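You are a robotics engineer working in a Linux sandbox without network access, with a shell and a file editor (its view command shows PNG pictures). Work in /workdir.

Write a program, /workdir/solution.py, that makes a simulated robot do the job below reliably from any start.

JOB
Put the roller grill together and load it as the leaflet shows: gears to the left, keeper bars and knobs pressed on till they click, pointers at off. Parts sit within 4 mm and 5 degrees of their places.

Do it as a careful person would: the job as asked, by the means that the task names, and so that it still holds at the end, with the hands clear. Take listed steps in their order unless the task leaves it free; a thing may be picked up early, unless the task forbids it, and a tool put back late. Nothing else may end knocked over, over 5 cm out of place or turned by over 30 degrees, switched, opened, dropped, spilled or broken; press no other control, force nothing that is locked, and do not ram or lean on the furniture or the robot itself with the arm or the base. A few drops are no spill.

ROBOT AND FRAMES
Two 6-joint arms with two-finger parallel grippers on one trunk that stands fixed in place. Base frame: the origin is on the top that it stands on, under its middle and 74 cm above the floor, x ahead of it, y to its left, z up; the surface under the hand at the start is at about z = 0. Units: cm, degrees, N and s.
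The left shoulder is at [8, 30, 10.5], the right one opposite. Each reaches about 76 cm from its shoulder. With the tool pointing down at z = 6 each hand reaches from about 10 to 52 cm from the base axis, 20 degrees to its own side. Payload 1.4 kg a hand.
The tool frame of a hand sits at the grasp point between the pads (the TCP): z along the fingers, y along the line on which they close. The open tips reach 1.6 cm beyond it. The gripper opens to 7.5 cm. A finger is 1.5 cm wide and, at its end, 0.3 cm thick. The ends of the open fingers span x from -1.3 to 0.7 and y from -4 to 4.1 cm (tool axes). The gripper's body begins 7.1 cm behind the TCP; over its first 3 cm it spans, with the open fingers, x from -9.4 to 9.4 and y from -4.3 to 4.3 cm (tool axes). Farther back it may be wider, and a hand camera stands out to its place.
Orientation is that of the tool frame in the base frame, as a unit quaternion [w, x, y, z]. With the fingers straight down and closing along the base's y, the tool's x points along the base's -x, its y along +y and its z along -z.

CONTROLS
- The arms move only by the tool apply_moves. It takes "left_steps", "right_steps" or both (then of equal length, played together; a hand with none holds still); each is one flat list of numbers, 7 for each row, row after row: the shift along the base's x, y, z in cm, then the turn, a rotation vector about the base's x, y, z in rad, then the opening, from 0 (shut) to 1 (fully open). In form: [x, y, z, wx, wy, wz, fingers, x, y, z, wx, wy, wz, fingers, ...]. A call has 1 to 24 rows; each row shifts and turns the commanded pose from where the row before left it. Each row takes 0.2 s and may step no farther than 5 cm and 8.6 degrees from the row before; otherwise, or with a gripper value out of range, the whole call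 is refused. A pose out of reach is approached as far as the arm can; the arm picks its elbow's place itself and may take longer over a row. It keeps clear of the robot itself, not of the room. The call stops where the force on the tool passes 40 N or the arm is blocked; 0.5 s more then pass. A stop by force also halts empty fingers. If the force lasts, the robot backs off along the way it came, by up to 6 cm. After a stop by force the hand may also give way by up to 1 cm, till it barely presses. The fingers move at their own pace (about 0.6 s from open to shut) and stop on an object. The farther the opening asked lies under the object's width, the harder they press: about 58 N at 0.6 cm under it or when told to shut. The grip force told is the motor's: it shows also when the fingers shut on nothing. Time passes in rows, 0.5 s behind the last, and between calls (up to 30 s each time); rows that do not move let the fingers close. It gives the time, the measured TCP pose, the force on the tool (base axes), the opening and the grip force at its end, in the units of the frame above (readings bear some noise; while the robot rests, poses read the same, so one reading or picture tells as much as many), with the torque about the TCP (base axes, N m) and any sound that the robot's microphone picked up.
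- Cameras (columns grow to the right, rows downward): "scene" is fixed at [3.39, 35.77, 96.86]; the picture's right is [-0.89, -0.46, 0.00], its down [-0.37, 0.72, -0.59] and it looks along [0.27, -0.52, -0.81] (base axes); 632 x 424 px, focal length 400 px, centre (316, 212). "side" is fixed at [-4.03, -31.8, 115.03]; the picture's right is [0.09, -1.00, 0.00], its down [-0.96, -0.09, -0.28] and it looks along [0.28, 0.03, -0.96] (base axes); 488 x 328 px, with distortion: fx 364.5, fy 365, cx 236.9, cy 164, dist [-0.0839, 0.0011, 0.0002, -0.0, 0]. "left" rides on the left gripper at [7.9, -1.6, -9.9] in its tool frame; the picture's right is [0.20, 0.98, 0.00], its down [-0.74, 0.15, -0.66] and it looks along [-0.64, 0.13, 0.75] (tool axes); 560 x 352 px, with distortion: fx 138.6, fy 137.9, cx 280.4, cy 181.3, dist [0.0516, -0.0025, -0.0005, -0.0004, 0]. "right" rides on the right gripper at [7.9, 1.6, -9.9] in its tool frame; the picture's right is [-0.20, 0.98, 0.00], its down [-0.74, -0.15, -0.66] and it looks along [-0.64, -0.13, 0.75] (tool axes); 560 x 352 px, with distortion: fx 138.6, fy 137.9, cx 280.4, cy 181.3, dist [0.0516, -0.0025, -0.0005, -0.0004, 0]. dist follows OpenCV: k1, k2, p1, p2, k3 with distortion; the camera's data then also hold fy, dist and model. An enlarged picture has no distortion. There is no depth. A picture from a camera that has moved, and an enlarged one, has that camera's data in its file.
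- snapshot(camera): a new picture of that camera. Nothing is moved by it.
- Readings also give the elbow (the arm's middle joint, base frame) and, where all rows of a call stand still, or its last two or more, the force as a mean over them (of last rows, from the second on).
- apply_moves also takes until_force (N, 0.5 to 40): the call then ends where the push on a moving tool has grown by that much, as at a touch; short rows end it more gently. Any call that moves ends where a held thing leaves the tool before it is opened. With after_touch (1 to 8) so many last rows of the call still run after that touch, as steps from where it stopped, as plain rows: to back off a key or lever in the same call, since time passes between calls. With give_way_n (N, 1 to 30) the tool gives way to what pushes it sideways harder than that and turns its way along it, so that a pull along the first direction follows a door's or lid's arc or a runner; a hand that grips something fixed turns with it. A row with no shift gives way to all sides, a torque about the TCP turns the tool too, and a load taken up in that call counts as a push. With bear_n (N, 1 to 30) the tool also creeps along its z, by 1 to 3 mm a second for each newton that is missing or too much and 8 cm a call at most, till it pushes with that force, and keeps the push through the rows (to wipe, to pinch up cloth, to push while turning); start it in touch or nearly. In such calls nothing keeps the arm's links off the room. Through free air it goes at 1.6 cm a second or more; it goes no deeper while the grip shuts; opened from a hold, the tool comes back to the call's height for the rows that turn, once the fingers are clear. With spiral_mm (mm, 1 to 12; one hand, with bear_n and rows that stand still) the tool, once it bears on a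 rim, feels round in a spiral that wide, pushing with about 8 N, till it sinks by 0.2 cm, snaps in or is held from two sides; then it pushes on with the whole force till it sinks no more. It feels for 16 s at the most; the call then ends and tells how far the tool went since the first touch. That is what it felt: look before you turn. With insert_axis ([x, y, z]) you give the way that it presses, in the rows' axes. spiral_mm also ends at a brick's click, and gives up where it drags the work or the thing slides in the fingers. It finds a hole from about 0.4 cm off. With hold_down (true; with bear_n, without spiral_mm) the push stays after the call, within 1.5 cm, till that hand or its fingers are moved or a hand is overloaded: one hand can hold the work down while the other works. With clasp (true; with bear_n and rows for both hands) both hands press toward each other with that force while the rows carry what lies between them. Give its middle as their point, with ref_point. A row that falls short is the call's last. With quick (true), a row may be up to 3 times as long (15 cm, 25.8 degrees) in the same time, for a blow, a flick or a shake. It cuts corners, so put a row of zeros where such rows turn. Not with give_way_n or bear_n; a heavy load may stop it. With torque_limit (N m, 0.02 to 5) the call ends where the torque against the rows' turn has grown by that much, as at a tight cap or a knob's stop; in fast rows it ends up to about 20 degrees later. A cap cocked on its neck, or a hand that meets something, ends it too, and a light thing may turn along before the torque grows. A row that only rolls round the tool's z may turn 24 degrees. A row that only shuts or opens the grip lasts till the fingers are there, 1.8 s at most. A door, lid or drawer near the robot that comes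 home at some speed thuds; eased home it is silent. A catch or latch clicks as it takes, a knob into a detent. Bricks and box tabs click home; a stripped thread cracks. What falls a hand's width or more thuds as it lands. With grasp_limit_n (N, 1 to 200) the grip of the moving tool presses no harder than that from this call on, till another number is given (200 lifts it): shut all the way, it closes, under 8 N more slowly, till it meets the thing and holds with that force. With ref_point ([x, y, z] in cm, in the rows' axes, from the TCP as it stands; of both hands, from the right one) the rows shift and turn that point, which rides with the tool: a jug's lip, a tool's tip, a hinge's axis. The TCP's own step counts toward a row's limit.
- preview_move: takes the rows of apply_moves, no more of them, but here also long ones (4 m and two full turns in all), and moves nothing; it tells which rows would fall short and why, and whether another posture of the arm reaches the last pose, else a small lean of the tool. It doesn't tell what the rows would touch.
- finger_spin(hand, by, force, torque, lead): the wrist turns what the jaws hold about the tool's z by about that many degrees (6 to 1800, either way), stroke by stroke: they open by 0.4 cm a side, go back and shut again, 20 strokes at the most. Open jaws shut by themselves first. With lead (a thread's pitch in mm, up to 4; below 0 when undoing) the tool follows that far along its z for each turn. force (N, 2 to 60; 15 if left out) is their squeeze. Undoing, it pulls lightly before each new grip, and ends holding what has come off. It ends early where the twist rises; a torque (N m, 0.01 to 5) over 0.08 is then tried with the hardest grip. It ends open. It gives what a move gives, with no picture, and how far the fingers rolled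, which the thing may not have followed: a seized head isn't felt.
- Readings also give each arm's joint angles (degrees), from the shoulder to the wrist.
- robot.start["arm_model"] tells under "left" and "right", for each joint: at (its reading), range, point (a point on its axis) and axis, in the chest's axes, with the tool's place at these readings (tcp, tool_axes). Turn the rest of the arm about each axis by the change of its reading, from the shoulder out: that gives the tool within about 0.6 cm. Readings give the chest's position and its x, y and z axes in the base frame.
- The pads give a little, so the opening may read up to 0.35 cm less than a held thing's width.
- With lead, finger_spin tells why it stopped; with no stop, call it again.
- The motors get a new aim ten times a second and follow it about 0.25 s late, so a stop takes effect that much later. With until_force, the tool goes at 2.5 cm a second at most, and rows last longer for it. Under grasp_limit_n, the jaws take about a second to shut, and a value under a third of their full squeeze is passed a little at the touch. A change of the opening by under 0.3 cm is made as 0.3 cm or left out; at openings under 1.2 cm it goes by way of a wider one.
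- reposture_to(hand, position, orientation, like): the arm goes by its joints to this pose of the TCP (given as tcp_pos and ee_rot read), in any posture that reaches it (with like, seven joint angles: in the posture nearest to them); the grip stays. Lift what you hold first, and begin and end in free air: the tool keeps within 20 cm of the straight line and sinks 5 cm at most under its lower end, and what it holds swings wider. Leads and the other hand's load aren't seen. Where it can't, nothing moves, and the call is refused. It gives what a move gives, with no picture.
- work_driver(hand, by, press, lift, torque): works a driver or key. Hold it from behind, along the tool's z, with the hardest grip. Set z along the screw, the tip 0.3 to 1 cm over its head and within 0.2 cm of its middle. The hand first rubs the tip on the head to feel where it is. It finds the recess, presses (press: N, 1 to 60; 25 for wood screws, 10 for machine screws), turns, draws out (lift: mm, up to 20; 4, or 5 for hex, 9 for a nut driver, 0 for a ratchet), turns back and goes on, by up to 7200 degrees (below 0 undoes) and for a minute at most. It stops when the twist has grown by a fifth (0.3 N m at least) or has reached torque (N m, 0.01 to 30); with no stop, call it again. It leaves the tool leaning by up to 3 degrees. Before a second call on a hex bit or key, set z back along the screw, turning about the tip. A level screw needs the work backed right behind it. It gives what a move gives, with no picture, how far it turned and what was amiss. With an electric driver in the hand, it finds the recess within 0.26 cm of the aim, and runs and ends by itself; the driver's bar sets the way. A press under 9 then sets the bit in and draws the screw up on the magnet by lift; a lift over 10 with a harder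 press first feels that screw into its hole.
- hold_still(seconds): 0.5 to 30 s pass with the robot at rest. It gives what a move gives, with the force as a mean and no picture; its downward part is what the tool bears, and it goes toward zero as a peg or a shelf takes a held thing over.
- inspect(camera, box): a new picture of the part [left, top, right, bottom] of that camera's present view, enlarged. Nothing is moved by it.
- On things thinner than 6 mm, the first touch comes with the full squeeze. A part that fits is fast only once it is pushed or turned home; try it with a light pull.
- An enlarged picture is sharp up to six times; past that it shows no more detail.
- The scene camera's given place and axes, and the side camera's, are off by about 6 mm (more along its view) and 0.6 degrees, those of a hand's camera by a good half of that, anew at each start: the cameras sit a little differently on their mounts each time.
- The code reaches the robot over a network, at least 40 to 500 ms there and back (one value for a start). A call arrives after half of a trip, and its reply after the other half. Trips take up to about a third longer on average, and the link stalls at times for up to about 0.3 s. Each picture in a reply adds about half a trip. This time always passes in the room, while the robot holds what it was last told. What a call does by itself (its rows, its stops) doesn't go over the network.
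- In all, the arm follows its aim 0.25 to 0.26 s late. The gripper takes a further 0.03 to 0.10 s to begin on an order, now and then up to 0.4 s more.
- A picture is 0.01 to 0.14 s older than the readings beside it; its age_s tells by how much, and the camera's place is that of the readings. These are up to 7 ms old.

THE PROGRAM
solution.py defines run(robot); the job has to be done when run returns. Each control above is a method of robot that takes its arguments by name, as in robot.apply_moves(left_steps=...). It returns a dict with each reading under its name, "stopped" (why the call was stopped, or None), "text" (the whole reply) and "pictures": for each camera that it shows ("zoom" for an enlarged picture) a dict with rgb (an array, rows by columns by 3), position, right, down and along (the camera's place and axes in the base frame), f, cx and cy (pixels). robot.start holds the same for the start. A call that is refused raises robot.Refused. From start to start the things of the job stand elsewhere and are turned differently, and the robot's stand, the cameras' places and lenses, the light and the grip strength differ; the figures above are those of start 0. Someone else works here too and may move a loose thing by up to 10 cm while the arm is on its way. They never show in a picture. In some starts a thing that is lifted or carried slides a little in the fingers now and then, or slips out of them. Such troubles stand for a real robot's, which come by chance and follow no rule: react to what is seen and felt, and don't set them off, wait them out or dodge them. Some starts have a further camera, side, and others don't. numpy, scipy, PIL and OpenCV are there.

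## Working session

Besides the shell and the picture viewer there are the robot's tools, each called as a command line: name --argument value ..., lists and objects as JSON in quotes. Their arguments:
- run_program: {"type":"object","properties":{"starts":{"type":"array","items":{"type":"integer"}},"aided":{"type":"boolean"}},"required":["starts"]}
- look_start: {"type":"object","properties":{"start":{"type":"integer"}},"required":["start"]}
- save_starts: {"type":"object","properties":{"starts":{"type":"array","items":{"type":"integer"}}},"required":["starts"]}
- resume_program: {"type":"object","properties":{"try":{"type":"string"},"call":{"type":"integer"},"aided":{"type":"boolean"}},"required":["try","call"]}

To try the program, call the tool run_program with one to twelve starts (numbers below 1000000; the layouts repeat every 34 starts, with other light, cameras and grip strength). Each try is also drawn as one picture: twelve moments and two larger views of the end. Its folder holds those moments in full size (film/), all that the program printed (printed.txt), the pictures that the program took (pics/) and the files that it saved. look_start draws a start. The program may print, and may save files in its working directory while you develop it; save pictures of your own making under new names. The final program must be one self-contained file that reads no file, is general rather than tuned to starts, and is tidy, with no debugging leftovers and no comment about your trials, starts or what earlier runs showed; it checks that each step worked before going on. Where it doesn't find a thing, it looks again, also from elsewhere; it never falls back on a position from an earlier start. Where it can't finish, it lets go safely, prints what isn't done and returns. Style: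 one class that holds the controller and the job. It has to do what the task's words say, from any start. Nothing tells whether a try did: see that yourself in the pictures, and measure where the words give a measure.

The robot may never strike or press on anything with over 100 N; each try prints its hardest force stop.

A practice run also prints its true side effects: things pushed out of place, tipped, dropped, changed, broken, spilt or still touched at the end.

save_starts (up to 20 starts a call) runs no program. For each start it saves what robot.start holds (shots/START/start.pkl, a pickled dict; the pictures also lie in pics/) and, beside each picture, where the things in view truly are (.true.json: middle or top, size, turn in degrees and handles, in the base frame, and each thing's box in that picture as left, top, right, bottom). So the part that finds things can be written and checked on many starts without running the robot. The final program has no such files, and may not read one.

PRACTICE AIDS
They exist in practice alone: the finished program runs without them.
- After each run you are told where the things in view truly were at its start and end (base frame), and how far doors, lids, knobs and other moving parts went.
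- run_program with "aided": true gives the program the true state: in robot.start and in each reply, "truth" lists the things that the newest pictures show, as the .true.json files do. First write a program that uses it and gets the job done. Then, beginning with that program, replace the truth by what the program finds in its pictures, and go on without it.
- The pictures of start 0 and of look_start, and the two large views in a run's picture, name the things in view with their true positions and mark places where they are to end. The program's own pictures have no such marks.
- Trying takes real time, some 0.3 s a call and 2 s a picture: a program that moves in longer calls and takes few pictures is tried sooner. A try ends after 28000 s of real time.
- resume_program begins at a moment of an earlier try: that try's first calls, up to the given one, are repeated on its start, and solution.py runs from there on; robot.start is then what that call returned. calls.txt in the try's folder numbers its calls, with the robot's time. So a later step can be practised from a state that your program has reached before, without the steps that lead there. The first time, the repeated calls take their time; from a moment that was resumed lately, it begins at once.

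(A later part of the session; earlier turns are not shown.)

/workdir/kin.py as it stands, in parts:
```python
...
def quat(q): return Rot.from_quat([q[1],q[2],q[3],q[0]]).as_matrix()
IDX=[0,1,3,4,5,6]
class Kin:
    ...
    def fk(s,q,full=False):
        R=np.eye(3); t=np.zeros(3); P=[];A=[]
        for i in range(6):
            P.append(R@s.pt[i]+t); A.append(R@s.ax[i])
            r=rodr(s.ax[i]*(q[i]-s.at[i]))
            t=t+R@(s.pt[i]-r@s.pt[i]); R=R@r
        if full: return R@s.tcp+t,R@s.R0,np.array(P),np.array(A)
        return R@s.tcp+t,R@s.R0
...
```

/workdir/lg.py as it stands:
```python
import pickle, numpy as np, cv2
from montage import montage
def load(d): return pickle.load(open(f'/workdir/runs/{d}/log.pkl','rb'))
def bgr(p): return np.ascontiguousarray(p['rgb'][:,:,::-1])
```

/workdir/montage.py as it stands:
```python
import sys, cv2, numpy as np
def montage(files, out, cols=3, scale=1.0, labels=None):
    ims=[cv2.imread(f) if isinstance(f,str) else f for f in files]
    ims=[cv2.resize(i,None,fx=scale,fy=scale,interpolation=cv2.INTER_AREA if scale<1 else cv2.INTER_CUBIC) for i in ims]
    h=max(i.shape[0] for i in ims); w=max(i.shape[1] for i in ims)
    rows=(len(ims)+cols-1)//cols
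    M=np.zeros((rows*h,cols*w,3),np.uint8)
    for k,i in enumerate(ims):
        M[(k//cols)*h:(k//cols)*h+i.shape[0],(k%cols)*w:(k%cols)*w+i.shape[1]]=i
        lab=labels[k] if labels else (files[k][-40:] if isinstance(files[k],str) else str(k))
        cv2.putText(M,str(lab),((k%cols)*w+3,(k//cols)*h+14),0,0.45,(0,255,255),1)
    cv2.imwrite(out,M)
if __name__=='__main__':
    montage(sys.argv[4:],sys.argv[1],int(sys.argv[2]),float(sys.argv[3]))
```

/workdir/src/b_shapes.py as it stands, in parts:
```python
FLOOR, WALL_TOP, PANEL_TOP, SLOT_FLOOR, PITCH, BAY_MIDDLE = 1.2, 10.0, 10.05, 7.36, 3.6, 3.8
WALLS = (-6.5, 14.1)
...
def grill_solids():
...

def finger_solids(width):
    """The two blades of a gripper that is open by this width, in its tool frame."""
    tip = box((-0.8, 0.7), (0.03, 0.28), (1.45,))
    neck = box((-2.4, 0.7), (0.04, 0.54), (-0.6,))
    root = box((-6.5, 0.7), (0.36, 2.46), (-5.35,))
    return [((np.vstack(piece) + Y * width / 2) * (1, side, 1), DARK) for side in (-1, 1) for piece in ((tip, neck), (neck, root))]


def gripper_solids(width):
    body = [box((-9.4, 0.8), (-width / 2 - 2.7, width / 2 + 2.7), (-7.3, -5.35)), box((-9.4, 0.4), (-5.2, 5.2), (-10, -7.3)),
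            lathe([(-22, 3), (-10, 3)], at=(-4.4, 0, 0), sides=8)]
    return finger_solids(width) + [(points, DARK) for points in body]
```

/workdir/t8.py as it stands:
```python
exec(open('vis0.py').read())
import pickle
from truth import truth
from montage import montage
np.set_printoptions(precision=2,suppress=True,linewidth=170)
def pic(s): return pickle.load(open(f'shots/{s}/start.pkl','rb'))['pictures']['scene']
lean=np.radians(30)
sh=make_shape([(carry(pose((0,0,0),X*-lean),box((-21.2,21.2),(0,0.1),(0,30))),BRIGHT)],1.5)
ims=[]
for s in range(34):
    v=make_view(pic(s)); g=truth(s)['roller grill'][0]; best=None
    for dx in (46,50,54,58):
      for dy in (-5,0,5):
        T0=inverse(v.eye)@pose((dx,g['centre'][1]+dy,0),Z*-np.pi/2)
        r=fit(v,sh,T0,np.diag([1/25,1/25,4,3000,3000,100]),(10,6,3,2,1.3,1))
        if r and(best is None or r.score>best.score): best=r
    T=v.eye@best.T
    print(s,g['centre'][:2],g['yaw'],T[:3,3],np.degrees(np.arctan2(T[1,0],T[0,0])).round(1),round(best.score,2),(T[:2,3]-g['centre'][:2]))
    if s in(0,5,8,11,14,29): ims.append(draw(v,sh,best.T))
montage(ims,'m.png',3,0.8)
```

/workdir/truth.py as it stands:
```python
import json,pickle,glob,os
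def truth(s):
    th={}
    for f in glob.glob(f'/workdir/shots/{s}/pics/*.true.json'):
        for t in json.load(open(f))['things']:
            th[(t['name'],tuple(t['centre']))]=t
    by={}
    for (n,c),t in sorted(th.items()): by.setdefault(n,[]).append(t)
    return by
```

View /workdir/m.png

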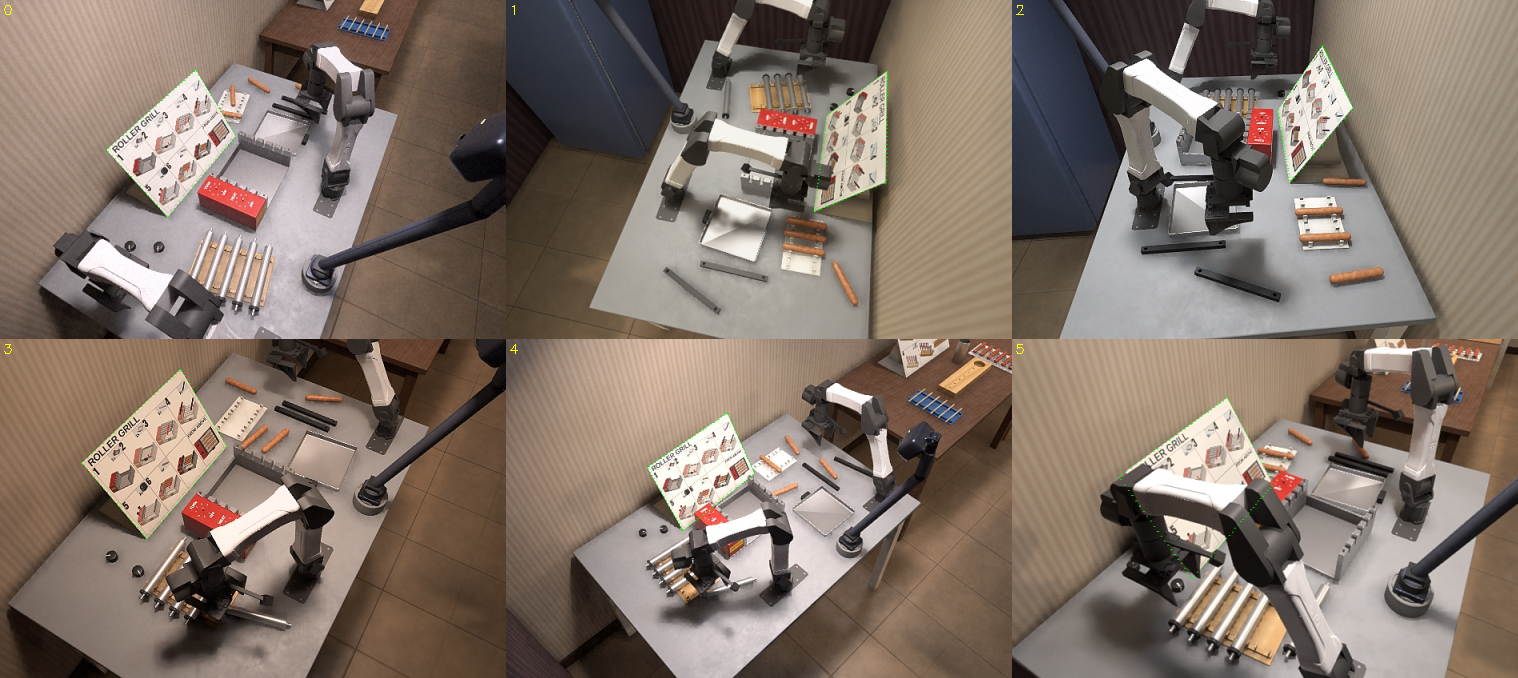

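```bash
cd /workdir
ls runs/009_start9 runs/009_start9/film; python kin.py | head -24; python - <<'EOF'
import numpy as np
from lg import *
from kin import *
d=load('006_start9')
np.set_printoptions(precision=4,suppress=True,linewidth=170)
for e in [e for e in d['log'] if e['tag']=='cal'][:3]:
    p=e['pic']; R=quat(e['r']['left_ee_rot']); print({k:(v if k!='rgb' else v.shape) for k,v in p.items()}); print(R.T@np.array([p['right'],p['down'],p['along']]).T,R.T@(p['position']-e['r']['left_tcp_pos']))
print(e['r'].keys())
for s in (0,1,2,3):
    st=pickle.load(open(f'shots/{s}/start.pkl','rb'))
    for a in ('left','right'):
        p=st['pictures'][a]; R=quat(st[a+'_ee_rot']); print(s,a,p['rgb'].shape,p['f'],p['fy'],p['cx'],p['cy'],p['dist'],R.T@p['along'],R.T@(p['position']-st[a+'_tcp_pos']))
EOF
```

```text
runs/009_start9:
calls.txt
film
film.png
pics
printed.txt
rec.pkl
solution.py

runs/009_start9/film:
00_0s.png
01_16s.png
02_26s.png
03_42s.png
04_52s.png
05_67s.png
06_78s.png
07_94s.png
08_107s.png
09_133s.png
10_152s.png
11_176s.png
left [56.52 30.   38.52] 
 [[ 5.99 30.    6.43  0.    0.   -1.  ]
 [ 7.99 30.   10.52 -0.    1.    0.  ]
 [ 7.99 30.   36.92 -0.    1.    0.  ]
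 [32.49 30.   42.92 -0.    1.   -0.  ]
 [39.89 30.   46.86  0.    0.    1.  ]
 [43.42 30.   42.92 -1.   -0.    0.  ]] 
 [[-0. -0.  1.]
 [ 0.  1.  0.]
 [-1.  0. -0.]]
right [ 56.51 -30.    38.52] 
 [[  5.99 -30.     6.43   0.     0.     1.  ]
 [  7.98 -30.    10.52  -0.     1.     0.  ]
 [  7.99 -29.99  36.92  -0.     1.     0.  ]
 [ 32.49 -29.99  42.92  -0.     1.    -0.  ]
 [ 39.88 -30.    46.87  -0.     0.    -1.  ]
 [ 43.42 -30.    42.92   1.     0.    -0.  ]] 
 [[-0. -0.  1.]
 [-0.  1.  0.]
 [-1. -0. -0.]]
[56.54 30.01 38.49]
[ 56.54 -30.    38.49]
[56.53 29.98 38.54]
[ 56.53 -30.02  38.53]
{'position': array([28.14, 14.44, 26.71]), 'right': array([ 0.8212,  0.5499, -0.1521]), 'down': array([ 0.4165, -0.3957,  0.8185]), 'along': array([ 0.3899, -0.7356, -0.5541]), 'f': 146.5, 'cx': 279.8, 'cy': 179.4, 'age_s': 0.022, 'rgb': (350, 560, 3)}
[[ 0.2049 -0.7382 -0.6428]
 [ 0.9787  0.1524  0.1368]
 [-0.003  -0.6572  0.7538]] [ 7.8184 -1.723  -9.9279]
{'position': array([21.34, 15.44, 24.71]), 'right': array([ 0.9544, -0.2628,  0.1414]), 'down': array([-0.2723, -0.5725,  0.7734]), 'along': array([-0.1222, -0.7766, -0.618 ]), 'f': 146.5, 'cx': 279.8, 'cy': 179.4, 'age_s': 0.041, 'rgb': (350, 560, 3)}
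[[ 0.2043 -0.7394 -0.6415]
 [ 0.9789  0.1536  0.1348]
 [-0.001  -0.6556  0.7552]] [ 7.7894 -1.6586 -9.9293]
{'position': array([12.5 , 21.2 , 29.58]), 'right': array([-0.0548,  0.8945, -0.4436]), 'down': array([0.4373, 0.4209, 0.7948]), 'along': array([ 0.8976, -0.1505, -0.4143]), 'f': 146.5, 'cx': 279.8, 'cy': 179.4, 'age_s': 0.046, 'rgb': (350, 560, 3)}
[[ 0.204  -0.7369 -0.6444]
 [ 0.9789  0.1534  0.1345]
 [-0.0003 -0.6584  0.7528]] [ 7.9569 -1.7046 -9.9155]
dict_keys(['stopped', 'time', 'left_tcp_pos', 'left_ee_rot', 'left_contact_force', 'left_mean force', 'left_moment', 'left_width', 'left_grip_force', 'left_joint angles', 'left_elbow', 'right_tcp_pos', 'right_ee_rot', 'right_contact_force', 'right_mean force', 'right_moment', 'right_width', 'right_grip_force', 'right_joint angles', 'right_elbow', "left joints allow a turn about the tool's z of", 'chest position', 'chest axes', 'head pan, tilt', 'truth'])
0 left (352, 560, 3) 138.6 137.9 280.4 181.3 [ 0.0516 -0.0025 -0.0005 -0.0004  0.    ] [-0.6447  0.1344  0.7525] [ 7.7825 -1.6275 -9.9688]
0 right (352, 560, 3) 138.6 137.9 280.4 181.3 [ 0.0516 -0.0025 -0.0005 -0.0004  0.    ] [-0.6442 -0.1319  0.7535] [ 7.9099  1.5902 -9.9803]
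1 left (352, 560, 3) 138.6 137.9 280.4 181.3 [ 0.0516 -0.0025 -0.0005 -0.0004  0.    ] [-0.6416  0.1337  0.7553] [ 7.9934 -1.7051 -9.9524]
1 right (352, 560, 3) 138.6 137.9 280.4 181.3 [ 0.0516 -0.0025 -0.0005 -0.0004  0.    ] [-0.6421 -0.1336  0.7549] [ 7.9064  1.6722 -9.9637]
2 left (352, 560, 3) 138.6 137.9 280.4 181.3 [ 0.0516 -0.0025 -0.0005 -0.0004  0.    ] [-0.6435  0.1341  0.7537] [ 7.9002 -1.7514 -9.945 ]
2 right (352, 560, 3) 138.6 137.9 280.4 181.3 [ 0.0516 -0.0025 -0.0005 -0.0004  0.    ] [-0.6421 -0.1342  0.7548] [ 7.9128  1.6573 -9.9653]
3 left (352, 560, 3) 138.6 137.9 280.4 181.3 [ 0.0516 -0.0025 -0.0005 -0.0004  0.    ] [-0.6434  0.1313  0.7541] [ 7.8993 -1.5606 -9.9251]
3 right (352, 560, 3) 138.6 137.9 280.4 181.3 [ 0.0516 -0.0025 -0.0005 -0.0004  0.    ] [-0.6431 -0.134   0.754 ] [ 7.8566  1.6164 -9.961 ]
```

```bash
cd /workdir; python - <<'EOF'
import numpy as np
from lg import *
from kin import *
np.set_printoptions(precision=3,suppress=True,linewidth=170)
for run in ('006_start9','006_start1'):
  d=load(run)
  for a in ('left','right'):
    k=Kin(d['start'],a); o=[]
    for e in [dict(pic=d['start']['pictures'][a],r=d['start'])]+[e for e in d['log'] if e['tag']=='cal' and e['cam']==a]:
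        p=e['pic']; t,R=k.fk(np.radians(e['r'][a+'_joint angles'])[IDX]); C=R.T@np.array([p['right'],p['down'],p['along']]).T
        if not o: C0=C
        R2=quat(e['r'][a+'_ee_rot']); C2=R2.T@np.array([p['right'],p['down'],p['along']]).T
        o.append(np.r_[R.T@(p['position']-t),np.degrees(Rot.from_matrix(C@C0.T).as_rotvec()),R.T@(e['r'][a+'_tcp_pos']-t),R2.T@(p['position']-e['r'][a+'_tcp_pos']),np.degrees(Rot.from_matrix(C2@C0.T).as_rotvec())])
    o=np.array(o); print(run,a,'\n',o[0],'\n',o[1:].mean(0),'\n',o[1:].std(0))
d=load('007_start9')
print([(e['cam'],e['tag'],e['pic']['position'],e['pic']['along'],e['pic']['cx'],e['pic']['f']) for e in d['log'][:8]])
EOF
```

```text
006_start9 left 
 [ 7.946 -1.709 -9.926  0.     0.    -0.     0.026  0.023  0.021  7.927 -1.729 -9.942  0.031 -0.043 -0.025] 
 [ 7.859 -1.688 -9.943  0.008  0.027 -0.04   0.018 -0.009 -0.004  7.843 -1.68  -9.937  0.005  0.015 -0.038] 
 [0.044 0.039 0.025 0.036 0.049 0.046 0.02  0.02  0.018 0.044 0.043 0.024 0.053 0.063 0.054]
006_start9 right 
 [ 7.933  1.683 -9.974  0.    -0.    -0.     0.001  0.021 -0.008  7.916  1.654 -9.98   0.011  0.107 -0.072] 
 [ 7.907  1.657 -9.948 -0.019  0.099  0.025 -0.006  0.001  0.011  7.907  1.655 -9.963 -0.028  0.129  0.022] 
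 [0.023 0.014 0.022 0.054 0.053 0.041 0.026 0.024 0.02  0.021 0.019 0.015 0.066 0.061 0.046]
006_start1 left 
 [ 8.011 -1.707 -9.958 -0.    -0.     0.    -0.01  -0.012 -0.026  7.993 -1.705 -9.952 -0.03   0.148 -0.041] 
 [ 7.873 -1.724 -9.976  0.063  0.024 -0.018 -0.01   0.002 -0.009  7.887 -1.727 -9.964  0.043  0.006  0.002] 
 [0.058 0.03  0.029 0.047 0.045 0.048 0.013 0.027 0.015 0.059 0.029 0.028 0.045 0.052 0.054]
006_start1 right 
 [ 7.924  1.7   -9.986  0.    -0.     0.     0.009  0.039 -0.027  7.906  1.672 -9.964 -0.041  0.03   0.135] 
 [ 7.9    1.659 -9.963  0.049 -0.002  0.084  0.002 -0.003 -0.013  7.895  1.666 -9.951  0.07   0.015  0.091] 
 [0.024 0.02  0.022 0.032 0.047 0.034 0.023 0.018 0.024 0.02  0.024 0.02  0.054 0.049 0.045]
[('scene', 'leaf', array([-8.41, -2.  , 63.35]), array([ 0.592, -0.156, -0.791]), 504.4, 2334.8), ('right', 'leaf', array([ 29.17, -17.13,  24.98]), array([ 0.932,  0.043, -0.358]), 279.8, 146.5), ('right', 'leaf', array([ 31.39, -17.94,  21.53]), array([ 0.843,  0.001, -0.539]), 279.8, 146.5), ('right', 'leaf', array([ 31.39, -17.94,  21.53]), array([ 0.842,  0.001, -0.539]), 199.2, 311.3), ('scene', 'grip', array([-8.41, -2.01, 63.35]), array([ 0.592, -0.156, -0.791]), 696.4, 1197.0), ('side', 'grip', array([ 56.17, -21.05, 122.78]), array([-0.217,  0.108, -0.97 ]), 105.4, 2034.8), ('left', 'own', array([11.69, 13.87, 25.06]), array([ 0.439, -0.521, -0.732]), 280.3, 247.9), ('scene', 'grip', array([-8.41, -2.01, 63.35]), array([ 0.592, -0.156, -0.791]), 761.6, 1204.7)]
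```

```bash
cd /workdir; mkdir -p old; cp -r src old/src0; cat > src/a_head.py <<'EOF'
"""Puts the roller grill together and loads it: pan, rollers, keeper bars, knobs, bratwursts.

Lengths are in cm, angles in radians, and poses are 4 x 4 matrices (or stacks of them).
The grill's frame has x to its right, y to its back and z up, with the origin under its middle.
"""
import itertools
from types import SimpleNamespace as Record

import cv2
import numpy as np
from scipy import ndimage
from scipy.optimize import least_squares
from scipy.spatial import ConvexHull
from scipy.spatial.transform import Rotation

# ---------------------------------------------------------------- geometry

X, Y, Z = np.eye(3)
DEGREE = np.pi / 180


def length(vectors):
    return np.linalg.norm(vectors, axis=-1)


def unit(vectors):
    return vectors / np.maximum(length(vectors), 1e-9)[..., None]


def turn(vectors):
    """The rotation matrices of rotation vectors."""
    vectors = np.asarray(vectors, float)
    share = length(vectors)[..., None, None] / np.pi
    cross = vectors[..., [[0, 2, 1], [2, 0, 0], [1, 0, 0]]] * [[0, -1, 1], [1, 0, -1], [-1, 1, 0]]
    return np.eye(3) + np.sinc(share) * cross + np.sinc(share / 2) ** 2 / 2 * (cross @ cross)


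def frame(positions, matrices):
    result = np.zeros(np.broadcast_shapes(np.shape(positions)[:-1], np.shape(matrices)[:-2]) + (4, 4))
    result[..., :3, :3], result[..., :3, 3], result[..., 3, 3] = matrices, positions, 1
    return result


def pose(positions=(0, 0, 0), vectors=(0, 0, 0)):
    return frame(positions, turn(vectors))


def spins(axis, angles):
    return pose(vectors=np.multiply.outer(angles, axis))


def inverse(poses):
    return frame(-(poses[..., None, :3, 3] @ poses[..., :3, :3])[..., 0, :], np.swapaxes(poses[..., :3, :3], -1, -2))


def carry(poses, points):
    moved = np.atleast_2d(points) @ np.swapaxes(poses[..., :3, :3], -1, -2) + poses[..., None, :3, 3]
    return moved if np.ndim(points) > 1 else moved[..., 0, :]


def twist(poses):
    """Position and rotation vector of poses, as six numbers each."""
    return np.concatenate([poses[..., :3, 3], Rotation.from_matrix(poses[..., :3, :3]).as_rotvec()], axis=-1)


def untwist(numbers):
    return pose(numbers[..., :3], numbers[..., 3:])


def heading(poses):
    return np.arctan2(poses[..., 1, 0], poses[..., 0, 0])


def box(xs, ys, zs):
    return np.array(list(itertools.product(xs, ys, zs)), float)


def lathe(profile, axis=2, at=(0, 0, 0), sides=24):
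    """Points of a body of revolution; the profile lists (place along the axis, radius)."""
    angles = (np.arange(sides) + 0.5) * 2 * np.pi / sides
    points = [(radius * np.cos(a), radius * np.sin(a), along) for along, radius in profile for a in angles]
    return np.roll(points, axis + 1, axis=1) + at


def rounded(xs, ys, zs, radius):
    """Points of a box with rounded edges."""
    ball = unit(np.array([d for d in itertools.product((-1, -0.41, 0, 0.41, 1), repeat=3) if max(map(abs, d)) == 1]))
    corners = box(*[(low + radius, high - radius) for low, high in (xs, ys, zs)])
    return (corners[:, None] + radius * ball).reshape(-1, 3)


def make_shape(solids, spacing=0.3):
    """A union of convex solids, each given as (points, tone): its faces and samples along its edges.

    The tone says how the solid's colour differs from what lies around it.
    """
    planes, rows, balls = [], [], []
    for points, tone in solids:
        hull = ConvexHull(points)
        planes.append(np.unique(hull.equations.round(4), axis=0))
        middle = (points.min(0) + points.max(0)) / 2
        balls.append(np.r_[middle, length(points - middle).max()])
        for face, corner in itertools.product(range(len(hull.simplices)), range(3)):
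            other = hull.neighbors[face, corner]
            first, second = hull.equations[[face, other], :3]
            if other < face or first @ second > 0.9995:
                continue
            a, b = points[np.delete(hull.simplices[face], corner)]
            count = int(length(b - a) / spacing) + 1
            rows += [np.hstack([a + (b - a) * (k + 0.5) / count, (b - a) / count, first, second, tone]) for k in range(count)]
    points, steps, first, second, tones = np.split(np.array(rows), 5, axis=1)
    return Record(planes=planes, balls=np.array(balls), points=points, steps=steps, first=first, second=second, tones=tones,
                  corners=box(*zip(points.min(0), points.max(0))))


def hidden(shape, eye, points, grow=-0.03):
    """Which points the shape hides from the eye; all in the shape's frame."""
    rays = points - eye
    centres = shape.balls[:, :3] - eye
    along = np.clip(unit(rays) @ centres.T, 0, length(rays)[:, None])
    passes = length(centres) ** 2 - 2 * along * (unit(rays) @ centres.T) + along ** 2 < (shape.balls[:, 3] + max(grow, 0)) ** 2
    result = np.zeros(len(points), bool)
    for index in np.flatnonzero(passes.any(0)):
        planes, near = shape.planes[index], np.flatnonzero(passes[:, index] & ~result)
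        outside = planes[:, :3] @ eye + planes[:, 3] - grow
        slope = rays[near] @ planes[:, :3].T
        crossing = -outside / np.where(np.abs(slope) < 1e-9, 1e-9, slope)
        enters = np.where(slope <= -1e-9, crossing, 0).max(1, initial=0)
        leaves = np.where(slope > -1e-9, crossing, 1).min(1, initial=1)
        result[near] = enters < leaves
    return result


def block(xs, ys, zs, radius=0.0):
    """A box with a rounded skin of this thickness, as an obstacle: its middle, half sizes and skin."""
    return np.r_[np.mean([xs, ys, zs], axis=1), np.ptp([xs, ys, zs], axis=1) / 2, radius]


def distance(points, blocks):
    """How far points lie outside the nearest of these blocks; negative inside."""
    result = np.inf
    for item in blocks:
        a, b, c = (np.abs(points[..., k] - item[k]) - item[3 + k] for k in range(3))
        outside = np.sqrt(np.maximum(a, 0) ** 2 + np.maximum(b, 0) ** 2 + np.maximum(c, 0) ** 2)
        result = np.minimum(result, outside + np.minimum(np.maximum(np.maximum(a, b), c), 0) - item[6])
    return result


def beads(points, radius=0.0):
    """Balls of one radius at these points, which stand for a moving body in clearance checks."""
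    return np.c_[points, np.full(len(points), radius)]


EOF
cat > src/d_arm.py <<'EOF'
# ---------------------------------------------------------------- the arms

JOINTS = [0, 1, 3, 4, 5, 6]
STRAIGHT_AHEAD = np.array([0, 0, 90, 0, 90, 0]) * DEGREE
FRICTION = np.array([0.45, 1.3, 1.0, 1.2, 1.2, 0.9]) * DEGREE
FULL_WIDTH = 7.5


def make_arm(start, name):
    """An arm's model, with its angles counted from the posture that holds the hand straight ahead."""
    model = start["arm_model"][name]
    chest = frame(start["chest position"], np.transpose(start["chest axes"]))
    tool = chest @ frame(model["tcp"], Rotation.from_matrix(np.transpose(model["tool_axes"])).as_matrix())
    arm = Record(name=name, points=carry(chest, model["point"])[JOINTS], tool=np.eye(4),
                 axes=unit(np.array(model["axis"])[JOINTS] @ chest[:3, :3].T))
    moves = links(arm, STRAIGHT_AHEAD - np.radians(model["at"])[JOINTS])
    arm.points = np.array([carry(move, point) for move, point in zip(moves, arm.points)])
    arm.signs = np.sign([(move[:3, :3] @ axis).sum() for move, axis in zip(moves, arm.axes)])
    arm.axes = np.array([Z, Y, Y, Y, Z, X])
    arm.tool = moves[5] @ tool
    arm.wrist = np.r_[arm.points[4, :2], arm.points[5, 2]]
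    arm.limits = np.sort((np.radians(model["range"])[JOINTS] - STRAIGHT_AHEAD[:, None]) * arm.signs[:, None]).T
    arm.limits[0, 2] = -62 * DEGREE
    arm.mount = inverse(tool) @ camera_pose(start["pictures"][name])
    arm.offsets = np.zeros(6)
    arm.lags = np.array([-FRICTION, FRICTION])
    arm.opening, arm.load = FULL_WIDTH, None
    return arm


def links(arm, angles):
    """How each of the six links has moved at these joint angles."""
    turns = turn(angles[..., None] * arm.axes)
    hinges = frame(arm.points - (turns @ arm.points[..., None])[..., 0], turns)
    return list(itertools.accumulate(np.moveaxis(hinges, -3, 0), np.matmul))


def tool_at(arm, angles):
    return links(arm, angles)[5] @ arm.tool


def angles_for(arm, tools):
    """The joint angles for tool poses, and how far they keep from the joints' ends (negative: out of reach)."""
    moves = tools @ inverse(arm.tool)
    wrist = carry(moves, arm.wrist) - arm.points[0]
    swing = np.arctan2(wrist[..., 1], wrist[..., 0])
    rest = turn(-swing[..., None] * Z) @ moves[..., :3, :3]
    pitch = np.arctan2(-rest[..., 2, 0], rest[..., 0, 0])
    shoulder, upper, fore, hand = np.diff(np.vstack([arm.points[:4], arm.wrist]), axis=0) @ (1, 0, -1j)
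    span = length(wrist[..., :2]) - 1j * wrist[..., 2] - shoulder - hand * np.exp(1j * pitch)
    cosine = (abs(span) ** 2 - abs(upper) ** 2 - abs(fore) ** 2) / (2 * abs(upper * fore))
    elbow = np.arccos(np.clip(cosine, -1, 1)) - np.angle(fore / upper)
    lean = np.angle(span / (upper + fore * np.exp(1j * elbow)))
    angles = np.stack([swing, lean, elbow, pitch - lean - elbow, np.arcsin(np.clip(rest[..., 1, 0], -1, 1)),
                       np.arctan2(-rest[..., 1, 2], rest[..., 1, 1])], axis=-1)
    return angles, room(arm, angles)


def room(arm, angles):
    readings = angles - arm.offsets
    return np.minimum(readings - arm.limits[0], arm.limits[1] - readings).min(-1)


def hand_beads(arm, width):
    """The fingers, the gripper's body and its camera as balls in the tool frame."""
    levels = [(1.45, -0.8, 0.28, 3), (0.8, -1.3, 0.36, 3), (0.1, -1.85, 0.45, 3), (-0.6, -2.4, 0.54, 3),
              (-1.7, -3.35, 1.0, 4), (-2.9, -4.4, 1.47, 4), (-4.1, -5.4, 1.95, 4)]
    blade = np.vstack([box(np.linspace(back, 0.7, count), [width / 2 + thick], [z]) for z, back, thick, count in levels])
    body = [box(np.linspace(-8.2, -0.4, 4), np.linspace(-half, half, 4), [z]) for half, z in ((width / 2 + 1.5, -6.5), (4, -8.6))]
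    camera = [arm.mount[:3, 3], arm.mount[:3, 3] * (0.6, 0.6, 1.15), arm.mount[:3, 3] * (0.2, 0.3, 1.3)]
    return np.vstack([beads(blade), beads(blade * (1, -1, 1)), beads(np.vstack(body), 1.3), beads(camera, 1.9),
                      beads([(-4.4, 0, -13)], 3.6)])


def link_beads(arm, moves):
    """Upper arm, forearm and wrist as balls, for links that have moved like this."""
    upper, fore = np.linspace(*arm.points[1:3], 6)[1:], np.linspace(*arm.points[2:4], 6)[1:]
    return np.concatenate([carry(moves[1], upper), carry(moves[2], fore), carry(moves[3], [arm.wrist, arm.wrist + 4 * Z])], axis=-2), 4.5


EOF
python - <<'EOF'
import pickle
exec(open('/workdir/src/a_head.py').read())
def camera_pose(p): return frame(p['position'],Rotation.from_matrix(np.transpose([p['right'],p['down'],p['along']])).as_matrix())
exec(open('/workdir/src/d_arm.py').read())
np.set_printoptions(precision=3,suppress=True,linewidth=170)
st=pickle.load(open('/workdir/shots/3/start.pkl','rb'))
import time
for n in ('left','right'):
    a=make_arm(st,n); print(a.signs,np.degrees(a.limits),a.points,a.wrist)
    q=a.signs*(np.radians(st[n+'_joint angles'])[JOINTS]-STRAIGHT_AHEAD); print(np.degrees(q),tool_at(a,q)[:3,3],st[n+'_tcp_pos'])
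    Q=np.random.uniform(*a.limits,(20000,6)); t=time.time(); T=tool_at(a,Q); t1=time.time(); Q2,r=angles_for(a,T); print(t1-t,time.time()-t1)
    e=np.abs(Q2-Q).max(1); print(np.percentile(e,[10,50,70,90]))
    t=time.time(); [tool_at(a,q) for _ in range(100)]; print((time.time()-t)/100)
r=[x for x in pickle.load(open('/workdir/runs/009_start9/rec.pkl','rb')) if x['tag'] in('ramp','away')]
print(np.array([np.r_[x['q']-x['c'],x['F']] for x in r[5::7]]))
EOF
```

```text
[-1.  1.  1.  1.  1. -1.] [[-173.  -88.  -62.  -88.  -88. -118.]
 [ 148.  118.   85.   88.   88.  118.]] [[ 5.99  30.02   6.41 ]
 [ 7.99  30.013 10.5  ]
 [ 7.983 30.02  36.905]
 [32.485 30.015 42.9  ]
 [39.881 30.02  46.851]
 [43.416 30.014 42.909]] [39.881 30.02  42.909]
[ -0.7  25.  -15.9  80.5  -1.3  -0.9] [40.05  29.154 12.427] [40.03, 29.19, 12.44]
0.12958478927612305 0.017525196075439453
[0.    0.    0.001 3.142]
0.00013096332550048827
[ 1.  1.  1.  1. -1.  1.] [[-148.  -88.  -62.  -88.  -88. -118.]
 [ 173.  118.   85.   88.   88.  118.]] [[  5.99  -29.98    6.41 ]
 [  7.995 -29.977  10.5  ]
 [  7.99  -29.978  36.908]
 [ 32.483 -29.976  42.906]
 [ 39.891 -29.985  46.86 ]
 [ 43.416 -29.981  42.91 ]] [ 39.891 -29.985  42.91 ]
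[-41.7   5.9   8.5  76.9  -0.2 -40.7] [ 23.494 -49.497  12.545] [23.53, -49.5, 12.57]
0.077728271484375 0.019346237182617188
[0.    0.    0.002 3.142]
8.988142013549805e-05
[[-0.182 -1.095 -0.684  1.456 -0.78  -0.91   0.     1.5    0.7  ]
 [-0.282 -1.495 -0.284  0.956 -1.28  -0.91  -0.4    0.5    0.2  ]
 [ 0.218 -0.495  0.316  0.156 -0.28  -0.21  -0.7    0.9   -0.7  ]
 [ 0.318  0.905  1.216 -1.044  0.82   0.89  -1.1    0.6   -0.8  ]
 [ 0.518  1.705  1.316 -1.344  1.22   0.99  -0.3   -0.1   -1.6  ]
 [ 0.618  1.305  1.416 -1.444  1.42   1.39  -0.1   -1.1   -0.4  ]
 [-0.182  0.705 -0.284  0.056  0.42  -0.01   1.4   -0.4    1.5  ]
 [-0.582 -0.495 -1.084  1.356 -1.28  -1.31  -0.8    1.3    0.3  ]
 [ 0.618  1.805  1.116 -1.744  1.52   1.09   0.5   -0.2   -1.6  ]
 [-0.082  0.505  0.216 -0.544  0.52   0.19   1.7   -1.4   -0.3  ]
 [-0.482 -0.795 -0.384  0.856 -0.68  -1.01   0.9    0.8    1.4  ]
 [-0.382 -0.695  1.016 -1.344 -1.18   1.09  -1.2    1.6   -1.7  ]
 [-0.082 -1.095 -1.284  1.856 -0.98   1.69  -0.3    0.2    1.4  ]]
```

```bash
cd /workdir; cat > src/c_vision.py <<'EOF'
# ---------------------------------------------------------------- fitting shapes to pictures


def camera_pose(picture):
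    axes = np.transpose([picture["right"], picture["down"], picture["along"]])
    return frame(picture["position"], Rotation.from_matrix(axes).as_matrix())


def make_view(picture, eye):
    """An undistorted picture that was taken from the pose eye."""
    return Record(eye=eye, f=picture["f"], centre=np.array([picture["cx"], picture["cy"]]) - 0.5,
                  colours=picture["rgb"].astype(np.float32) + 25, screens=[])


def project(view, points):
    """The pixels of points in the camera's frame."""
    return view.centre + view.f * points[..., :2] / np.maximum(points[..., 2:], 1e-3)


def sample(image, pixels):
    pixels = pixels.astype(np.float32)
    return cv2.remap(image, pixels[..., 0], pixels[..., 1], cv2.INTER_LINEAR, borderMode=cv2.BORDER_REPLICATE)


def spread(shift, tilt, rise=None, swing=None):
    """The covariance of a pose with these standard deviations; along and about z they may differ."""
    return np.diag([shift, shift, shift if rise is None else rise, tilt, tilt, tilt if swing is None else swing]) ** 2


def spread_from(source, doubt):
    """The covariance that a doubt about the frame source amounts to in its parent frame."""
    lever = np.cross(np.eye(3), source[:3, 3]) @ source[:3, :3]
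    passing = np.block([[source[:3, :3], lever], [np.zeros((3, 3)), source[:3, :3]]])
    return passing @ doubt @ passing.T


def in_sight(view, points, screens):
    """Which of these points lie in the picture and behind none of the screens (shape, pose, growth)."""
    local = carry(inverse(view.eye), points)
    pixels = project(view, local)
    result = (local[:, 2] > 1.5) & (pixels > 3).all(1) & (pixels < np.subtract(view.colours.shape[1::-1], 4)).all(1)
    for shape, place, grow in screens:
        back = inverse(place)
        result[result] = ~hidden(shape, carry(back, view.eye[:3, 3]), carry(back, points[result]), grow)
    return result


def outline(view, shape, place, screens, most):
    """Up to so many of the shape's edge samples that show in the view, with the share of them that does."""
    rays = carry(inverse(place), view.eye[:3, 3]) - shape.points
    first, second = (rays * shape.first).sum(1) > 0, (rays * shape.second).sum(1) > 0
    rim = first != second
    chosen = np.flatnonzero(rim | (first & second & ((shape.first * shape.second).sum(1) < 0.75)))
    stride = len(chosen) // most + 1
    chosen = chosen[::stride]
    chosen = chosen[~hidden(shape, carry(inverse(place), view.eye[:3, 3]), shape.points[chosen])]
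    shown = in_sight(view, carry(place, shape.points[chosen]), screens)
    chosen = chosen[shown]
    return Record(points=shape.points[chosen], steps=shape.steps[chosen] * stride, share=shown.sum() / max(len(shown), 1),
                  outward=shape.first[chosen] + shape.second[chosen], tones=shape.tones[chosen] * rim[chosen, None])


def find_edges(view, line, place, blur):
    """The picture's edges across each sample of an outline, and how a small move of the shape shifts the samples."""
    local = inverse(view.eye) @ place
    points = carry(local, line.points)
    pixels = project(view, points)
    along = 10 * (project(view, carry(local, line.points + line.steps / 10)) - pixels)
    across = unit(along) @ [[0, 1], [-1, 0]]
    across[((project(view, carry(local, line.points + line.outward / 50)) - pixels) * across).sum(1) < 0] *= -1
    stride = max(1, blur / 3)
    offsets = stride * np.arange(-int(3 * blur / stride) - 3, int(3 * blur / stride) + 4)
    image = cv2.GaussianBlur(view.colours, (0, 0), 0.7 * stride)
    aside = unit(along) * np.clip(length(along) / 3, 0.5, 2.5)[:, None]
    profiles = sum(sample(image, (pixels + k * aside)[:, None] + across[:, None] * offsets[:, None]) for k in (-1, 0, 1))
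    change = (profiles[:, :-2] - profiles[:, 2:]) / ndimage.uniform_filter1d(profiles.mean(2), 7, axis=1)[:, 1:-1, None]
    strength = np.where(line.tones.any(1)[:, None], np.maximum((change * line.tones[:, None]).sum(2), 0), length(change))
    before, here, after = strength[:, :-2], strength[:, 1:-1], strength[:, 2:]
    peaks = (here > before) & (here >= after)
    pull = (view.f / points[:, 2:] * np.c_[across, -(across * points[:, :2]).sum(1) / points[:, 2]]) @ local[:3, :3]
    return Record(offsets=offsets[2:-2] + peaks * stride / 2 * (before - after) / np.minimum(before - 2 * here + after, -1e-9),
                  weights=peaks * here ** 2 / (here ** 2 + 0.08 ** 2) * (0.3 + 0.7 * here / (here.max(1, keepdims=True) + 1e-9)),
                  sizes=np.minimum(length(along) / 4 / stride, 1), slopes=np.c_[pull, np.cross(line.points, pull)])


def fit(view, shape, guess, doubt, screens=(), finest=1):
    """Moves a shape from a guessed pose, which has this covariance, until its outline lies on the picture's edges.

    The score is the share of the visible outline that has found an edge.
    """
    place, prior = guess, np.linalg.inv(doubt)
    lever = length(shape.corners).max() / 2
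    slack = np.sqrt(np.diag(doubt)[:3].max() + lever ** 2 * np.diag(doubt)[3:].max())
    blur = np.clip(view.f * slack / length(guess[:3, 3] - view.eye[:3, 3]), 2 * finest, 20)
    blurs = np.geomspace(blur, finest, int(np.log(blur / finest) / 0.5) + 2)
    for count, blur in enumerate(blurs):
        if count == 0 or count == len(blurs) - 2:
            line = outline(view, shape, place, [*view.screens, *screens], 400 if blur > 2 else 1500)
        if len(line.points) < 10:
            return Record(pose=guess, doubt=doubt, score=0.0, share=0.0)
        edges = find_edges(view, line, place, blur)
        strayed, step = twist(inverse(guess) @ place), np.zeros(6)
        for _ in range(6):
            near = edges.weights * np.exp(-0.5 * ((edges.offsets - (edges.slopes @ step)[:, None]) / blur) ** 2)
            found = near.sum(1) / (near.sum(1) + 0.15)
            trusted = edges.slopes.T * found * edges.sizes / (2 * blur) ** 2
            knowledge = trusted @ edges.slopes + prior
            step = np.linalg.solve(knowledge, trusted @ ((near * edges.offsets).sum(1) / (near.sum(1) + 1e-9)) - prior @ strayed)
        place = place @ untwist(step)
    return Record(pose=place, doubt=np.linalg.inv(knowledge), score=np.average(found, weights=edges.sizes), share=line.share)


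EOF
python - <<'EOF'
s=open('/workdir/src/b_shapes.py').read()
s=s.replace('''FLOOR, WALL_TOP''','''# ---------------------------------------------------------------- the things of the job

BRIGHT, DARK, REDDISH, ANY = (0.58, 0.58, 0.58), (-0.58, -0.58, -0.58), (0.9, -0.45, -0.45), (0, 0, 0)
FLOOR, WALL_TOP''',1).lstrip('\n')
s=s.replace('''def finger_solids''','''def leaflet_solids():
    return [(carry(spins(X, -30 * DEGREE), box((-21.2, 21.2), (0, 0.1), (0, 30))), BRIGHT)]


def finger_solids''')
open('/workdir/src/b_shapes.py','w').write(s.rstrip('\n')+'\n\n\n')
EOF
cat > t9.py <<'EOF'
for f in ('a_head','b_shapes','c_vision','d_arm'): exec(open(f'/workdir/src/{f}.py').read())
from lg import *
import time
np.set_printoptions(precision=2,suppress=True,linewidth=170)
G=make_shape(grill_solids()); grip=make_shape(gripper_solids(7.5),5); F=make_shape(finger_solids(7.5))
for run in ('006_start9','006_start1'):
  d=load(run)
  g=[t for t in d['start']['truth'] if t['name']=='roller grill'][0]; GP=pose([*g['centre'][:2],0],Z*np.radians(g['yaw']))
  for n in ('left','right'):
    a=make_arm(d['start'],n); out=[]; t0=time.time()
    for e in [e for e in d['log'] if e['tag']=='cal' and e['cam']==n]:
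        q=a.signs*(np.radians(e['r'][n+'_joint angles'])[JOINTS]-STRAIGHT_AHEAD); T=tool_at(a,q)
        v=make_view(e['pic'],T@a.mount); v.screens=[(grip,T,0.4)]
        r=fit(v,G,GP,spread(.5,.001,.01,.02)+spread_from(inverse(GP)@v.eye,spread(1,.04)))
        out.append(r.score)
    print(run,n,np.array(out),(time.time()-t0)/len(out))
EOF
python t9.py
```

```text
006_start9 left [0.82 0.64 0.8  0.82 0.81 0.81 0.8  0.81 0.8  0.81 0.79 0.82 0.81 0.77 0.81 0.82 0.79 0.77 0.78 0.81] 0.04535335302352905
006_start9 right [0.74 0.5  0.53 0.5  0.54 0.53 0.79 0.5  0.79 0.47 0.62 0.5  0.5  0.47 0.77 0.79 0.47 0.49 0.59 0.47] 0.04569838047027588
006_start1 left [0.78 0.78 0.77 0.75 0.79 0.77 0.75 0.78 0.78 0.77 0.79 0.76 0.76 0.78 0.76 0.75 0.77 0.78 0.77 0.76] 0.04733408689498901
006_start1 right [0.79 0.76 0.78 0.74 0.54 0.76 0.79 0.79 0.8  0.76 0.78 0.77 0.78 0.76 0.76 0.76 0.77 0.76 0.77 0.77] 0.042736947536468506
```

```bash
cd /workdir; cat > src/e_move.py <<'EOF'
# ---------------------------------------------------------------- the controller and the job


class GrillBuilder:
    """Moves the arms, keeps track of what the hand cameras have seen, and does the job."""

    def __init__(self, robot):
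        self.robot = robot
        self.random = np.random.default_rng(0)
        self.arms = [make_arm(robot.start, name) for name in ("left", "right")]
        self.things = []
        self.note(robot.start)
        for arm in self.arms:
            arm.aim = arm.angles.copy()

    # ------------------------------------------------------------ moving

    def note(self, reply):
        self.reply = reply
        for arm in self.arms:
            arm.readings = arm.signs * (np.radians(reply[f"{arm.name}_joint angles"])[JOINTS] - STRAIGHT_AHEAD)
            arm.angles = arm.readings + arm.offsets
            arm.hand = tool_at(arm, arm.angles)
            arm.width = reply[f"{arm.name}_width"]

    def send(self, arm, aims, **options):
        """Commands these joint readings one after the other; false if the robot stopped on the way."""
        rows = []
        for aim in aims:
            first, last = tool_at(arm, np.array([arm.aim, aim]))
            count = int(max(length(last[:3, 3] - first[:3, 3]) / 4.5, length(twist(inverse(first) @ last)[3:]) / 0.14)) + 1
            tools = tool_at(arm, np.linspace(arm.aim, aim, count + 1))
            rows += list(np.c_[np.diff(tools[:, :3, 3], axis=0), twist(tools[1:] @ inverse(tools[:-1]))[:, 3:]])
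            arm.aim = aim
        steps = np.c_[rows, np.full(len(rows), arm.opening / FULL_WIDTH)]
        for part in np.array_split(steps, (len(steps) + 23) // 24):
            self.note(self.robot.apply_moves(**{f"{arm.name}_steps": part.ravel().tolist()}, **options))
            if self.reply["stopped"]:
                arm.aim = arm.readings
                return False
        return True

    def drive(self, arm, path):
        """Leads the joints through these angles, aiming past each by the lag that its friction causes."""
        aims, reached, ways = [arm.aim], arm.angles, np.zeros(6)
        for angles in path:
            moving = np.abs(angles - reached) > 0.07 * DEGREE
            ways = np.where(moving, np.sign(angles - reached), ways)
            reached = np.where(moving, angles, reached)
            aims.append(np.where(moving, angles - arm.offsets + np.where(ways > 0, arm.lags[1], arm.lags[0]), aims[-1]))
        if not self.send(arm, aims[1:]):
            return False
        for lags, way in zip(arm.lags, (-1, 1)):
            seen = way * np.clip(way * (arm.aim - arm.readings), -0.5 * FRICTION, 3 * FRICTION)
            lags += 0.8 * (ways == way) * (seen - lags)
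        return True

    def miss(self, arm, angles):
        """How far the hand is from where these angles would put it."""
        error = twist(inverse(arm.hand) @ tool_at(arm, angles))
        return length(error * (1, 1, 1, 8, 8, 8))

    def settle(self, arm, angles, tolerance, tries=5):
        for _ in range(tries):
            if self.miss(arm, angles) < tolerance or not self.drive(arm, [angles]):
                break
        return self.miss(arm, angles) < 2 * tolerance

    def slide(self, arm, tool, pace=1.0):
        """Moves the hand straight to a pose, by at most pace cm in a row; false if it is out of reach."""
        way = twist(inverse(arm.hand) @ tool)
        shares = eased(length(way * (1, 1, 1, 15, 15, 15)) / pace)
        path, spare = angles_for(arm, arm.hand @ untwist(shares[:, None] * way))
        return spare.min() > -2 * DEGREE and self.drive(arm, path)

    def set_fingers(self, arm, opening, force=200):
        arm.opening = np.clip(opening, 0, FULL_WIDTH)
        self.send(arm, [arm.aim], grasp_limit_n=force)

EOF
cat >> src/d_arm.py <<'EOF'
def eased(rows):
    """Shares of a way that begin and end gently, where the longest step is about 1 / rows of it."""
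    count = int(1.5 * rows) + 2
    return (1 - np.cos(np.arange(1, count + 1) * np.pi / count)) / 2


EOF
cat > x1.py <<'EOF'

import pickle
def hand(p,tilt=0,tdir=0,yaw=0):
    t=np.radians(tdir)
    return frame(p,turn(np.radians(tilt)*np.array([np.sin(t),-np.cos(t),0]))@turn(Z*np.radians(yaw))@np.diag([-1.,1,-1]))
def run(robot):
    np.set_printoptions(precision=2,suppress=True,linewidth=170)
    c=GrillBuilder(robot); a=c.arms[0]; rng=np.random.default_rng(1); rec=[]
    try:
        c.slide(a,hand([40,29,20],25),3)
        for base in (hand([40,8,17],28,-33,-70),hand([24,12,12],10,-40,-30)):
            q,r=angles_for(a,base); c.drive(a,a.angles+eased(8)[:,None]*(q-a.angles))
            for k in range(16):
                T=pose(rng.normal(0,1,3)*(0.3 if k%2 else 1)+Z*(2 if k%4==0 else 0))@base@pose(vectors=rng.normal(0,0.01,3)); q,r=angles_for(a,T)
                c.slide(a,T); es=[]
                for i in range(5):
                    es.append(np.r_[c.miss(a,q),a.hand[:3,3]-T[:3,3],np.degrees(a.angles-q)]); c.drive(a,[q])
                rec.append(('servo',np.array(es),np.degrees(a.lags)))
        c.set_fingers(a,0)
        for T in (hand([17,8,6],0,-60,-60),hand([17,-6,6],25,-70,-70)):
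            c.slide(a,T,2)
            T=pose(Z*-3.5)@T; c.slide(a,T)
            for d in np.r_[np.arange(0,7,0.5),np.arange(7,-2,-1)]:
                q,_=angles_for(a,pose(-Z*d)@T); ok=c.send(a,[q,q,q])
                rec.append(('press',d,a.aim.copy(),a.readings.copy(),c.reply['left_contact_force'],c.reply['left_moment'],c.reply['left_tcp_pos']))
                if not ok: print(c.reply['text']); break
            c.slide(a,pose(Z*4)@T)
        print(c.reply['text'])
    finally:
        pickle.dump((rec,a),open('rec.pkl','wb'))
EOF
cat src/a_head.py src/b_shapes.py src/c_vision.py src/d_arm.py src/e_move.py x1.py > solution.py
```

```text
(no output)
```

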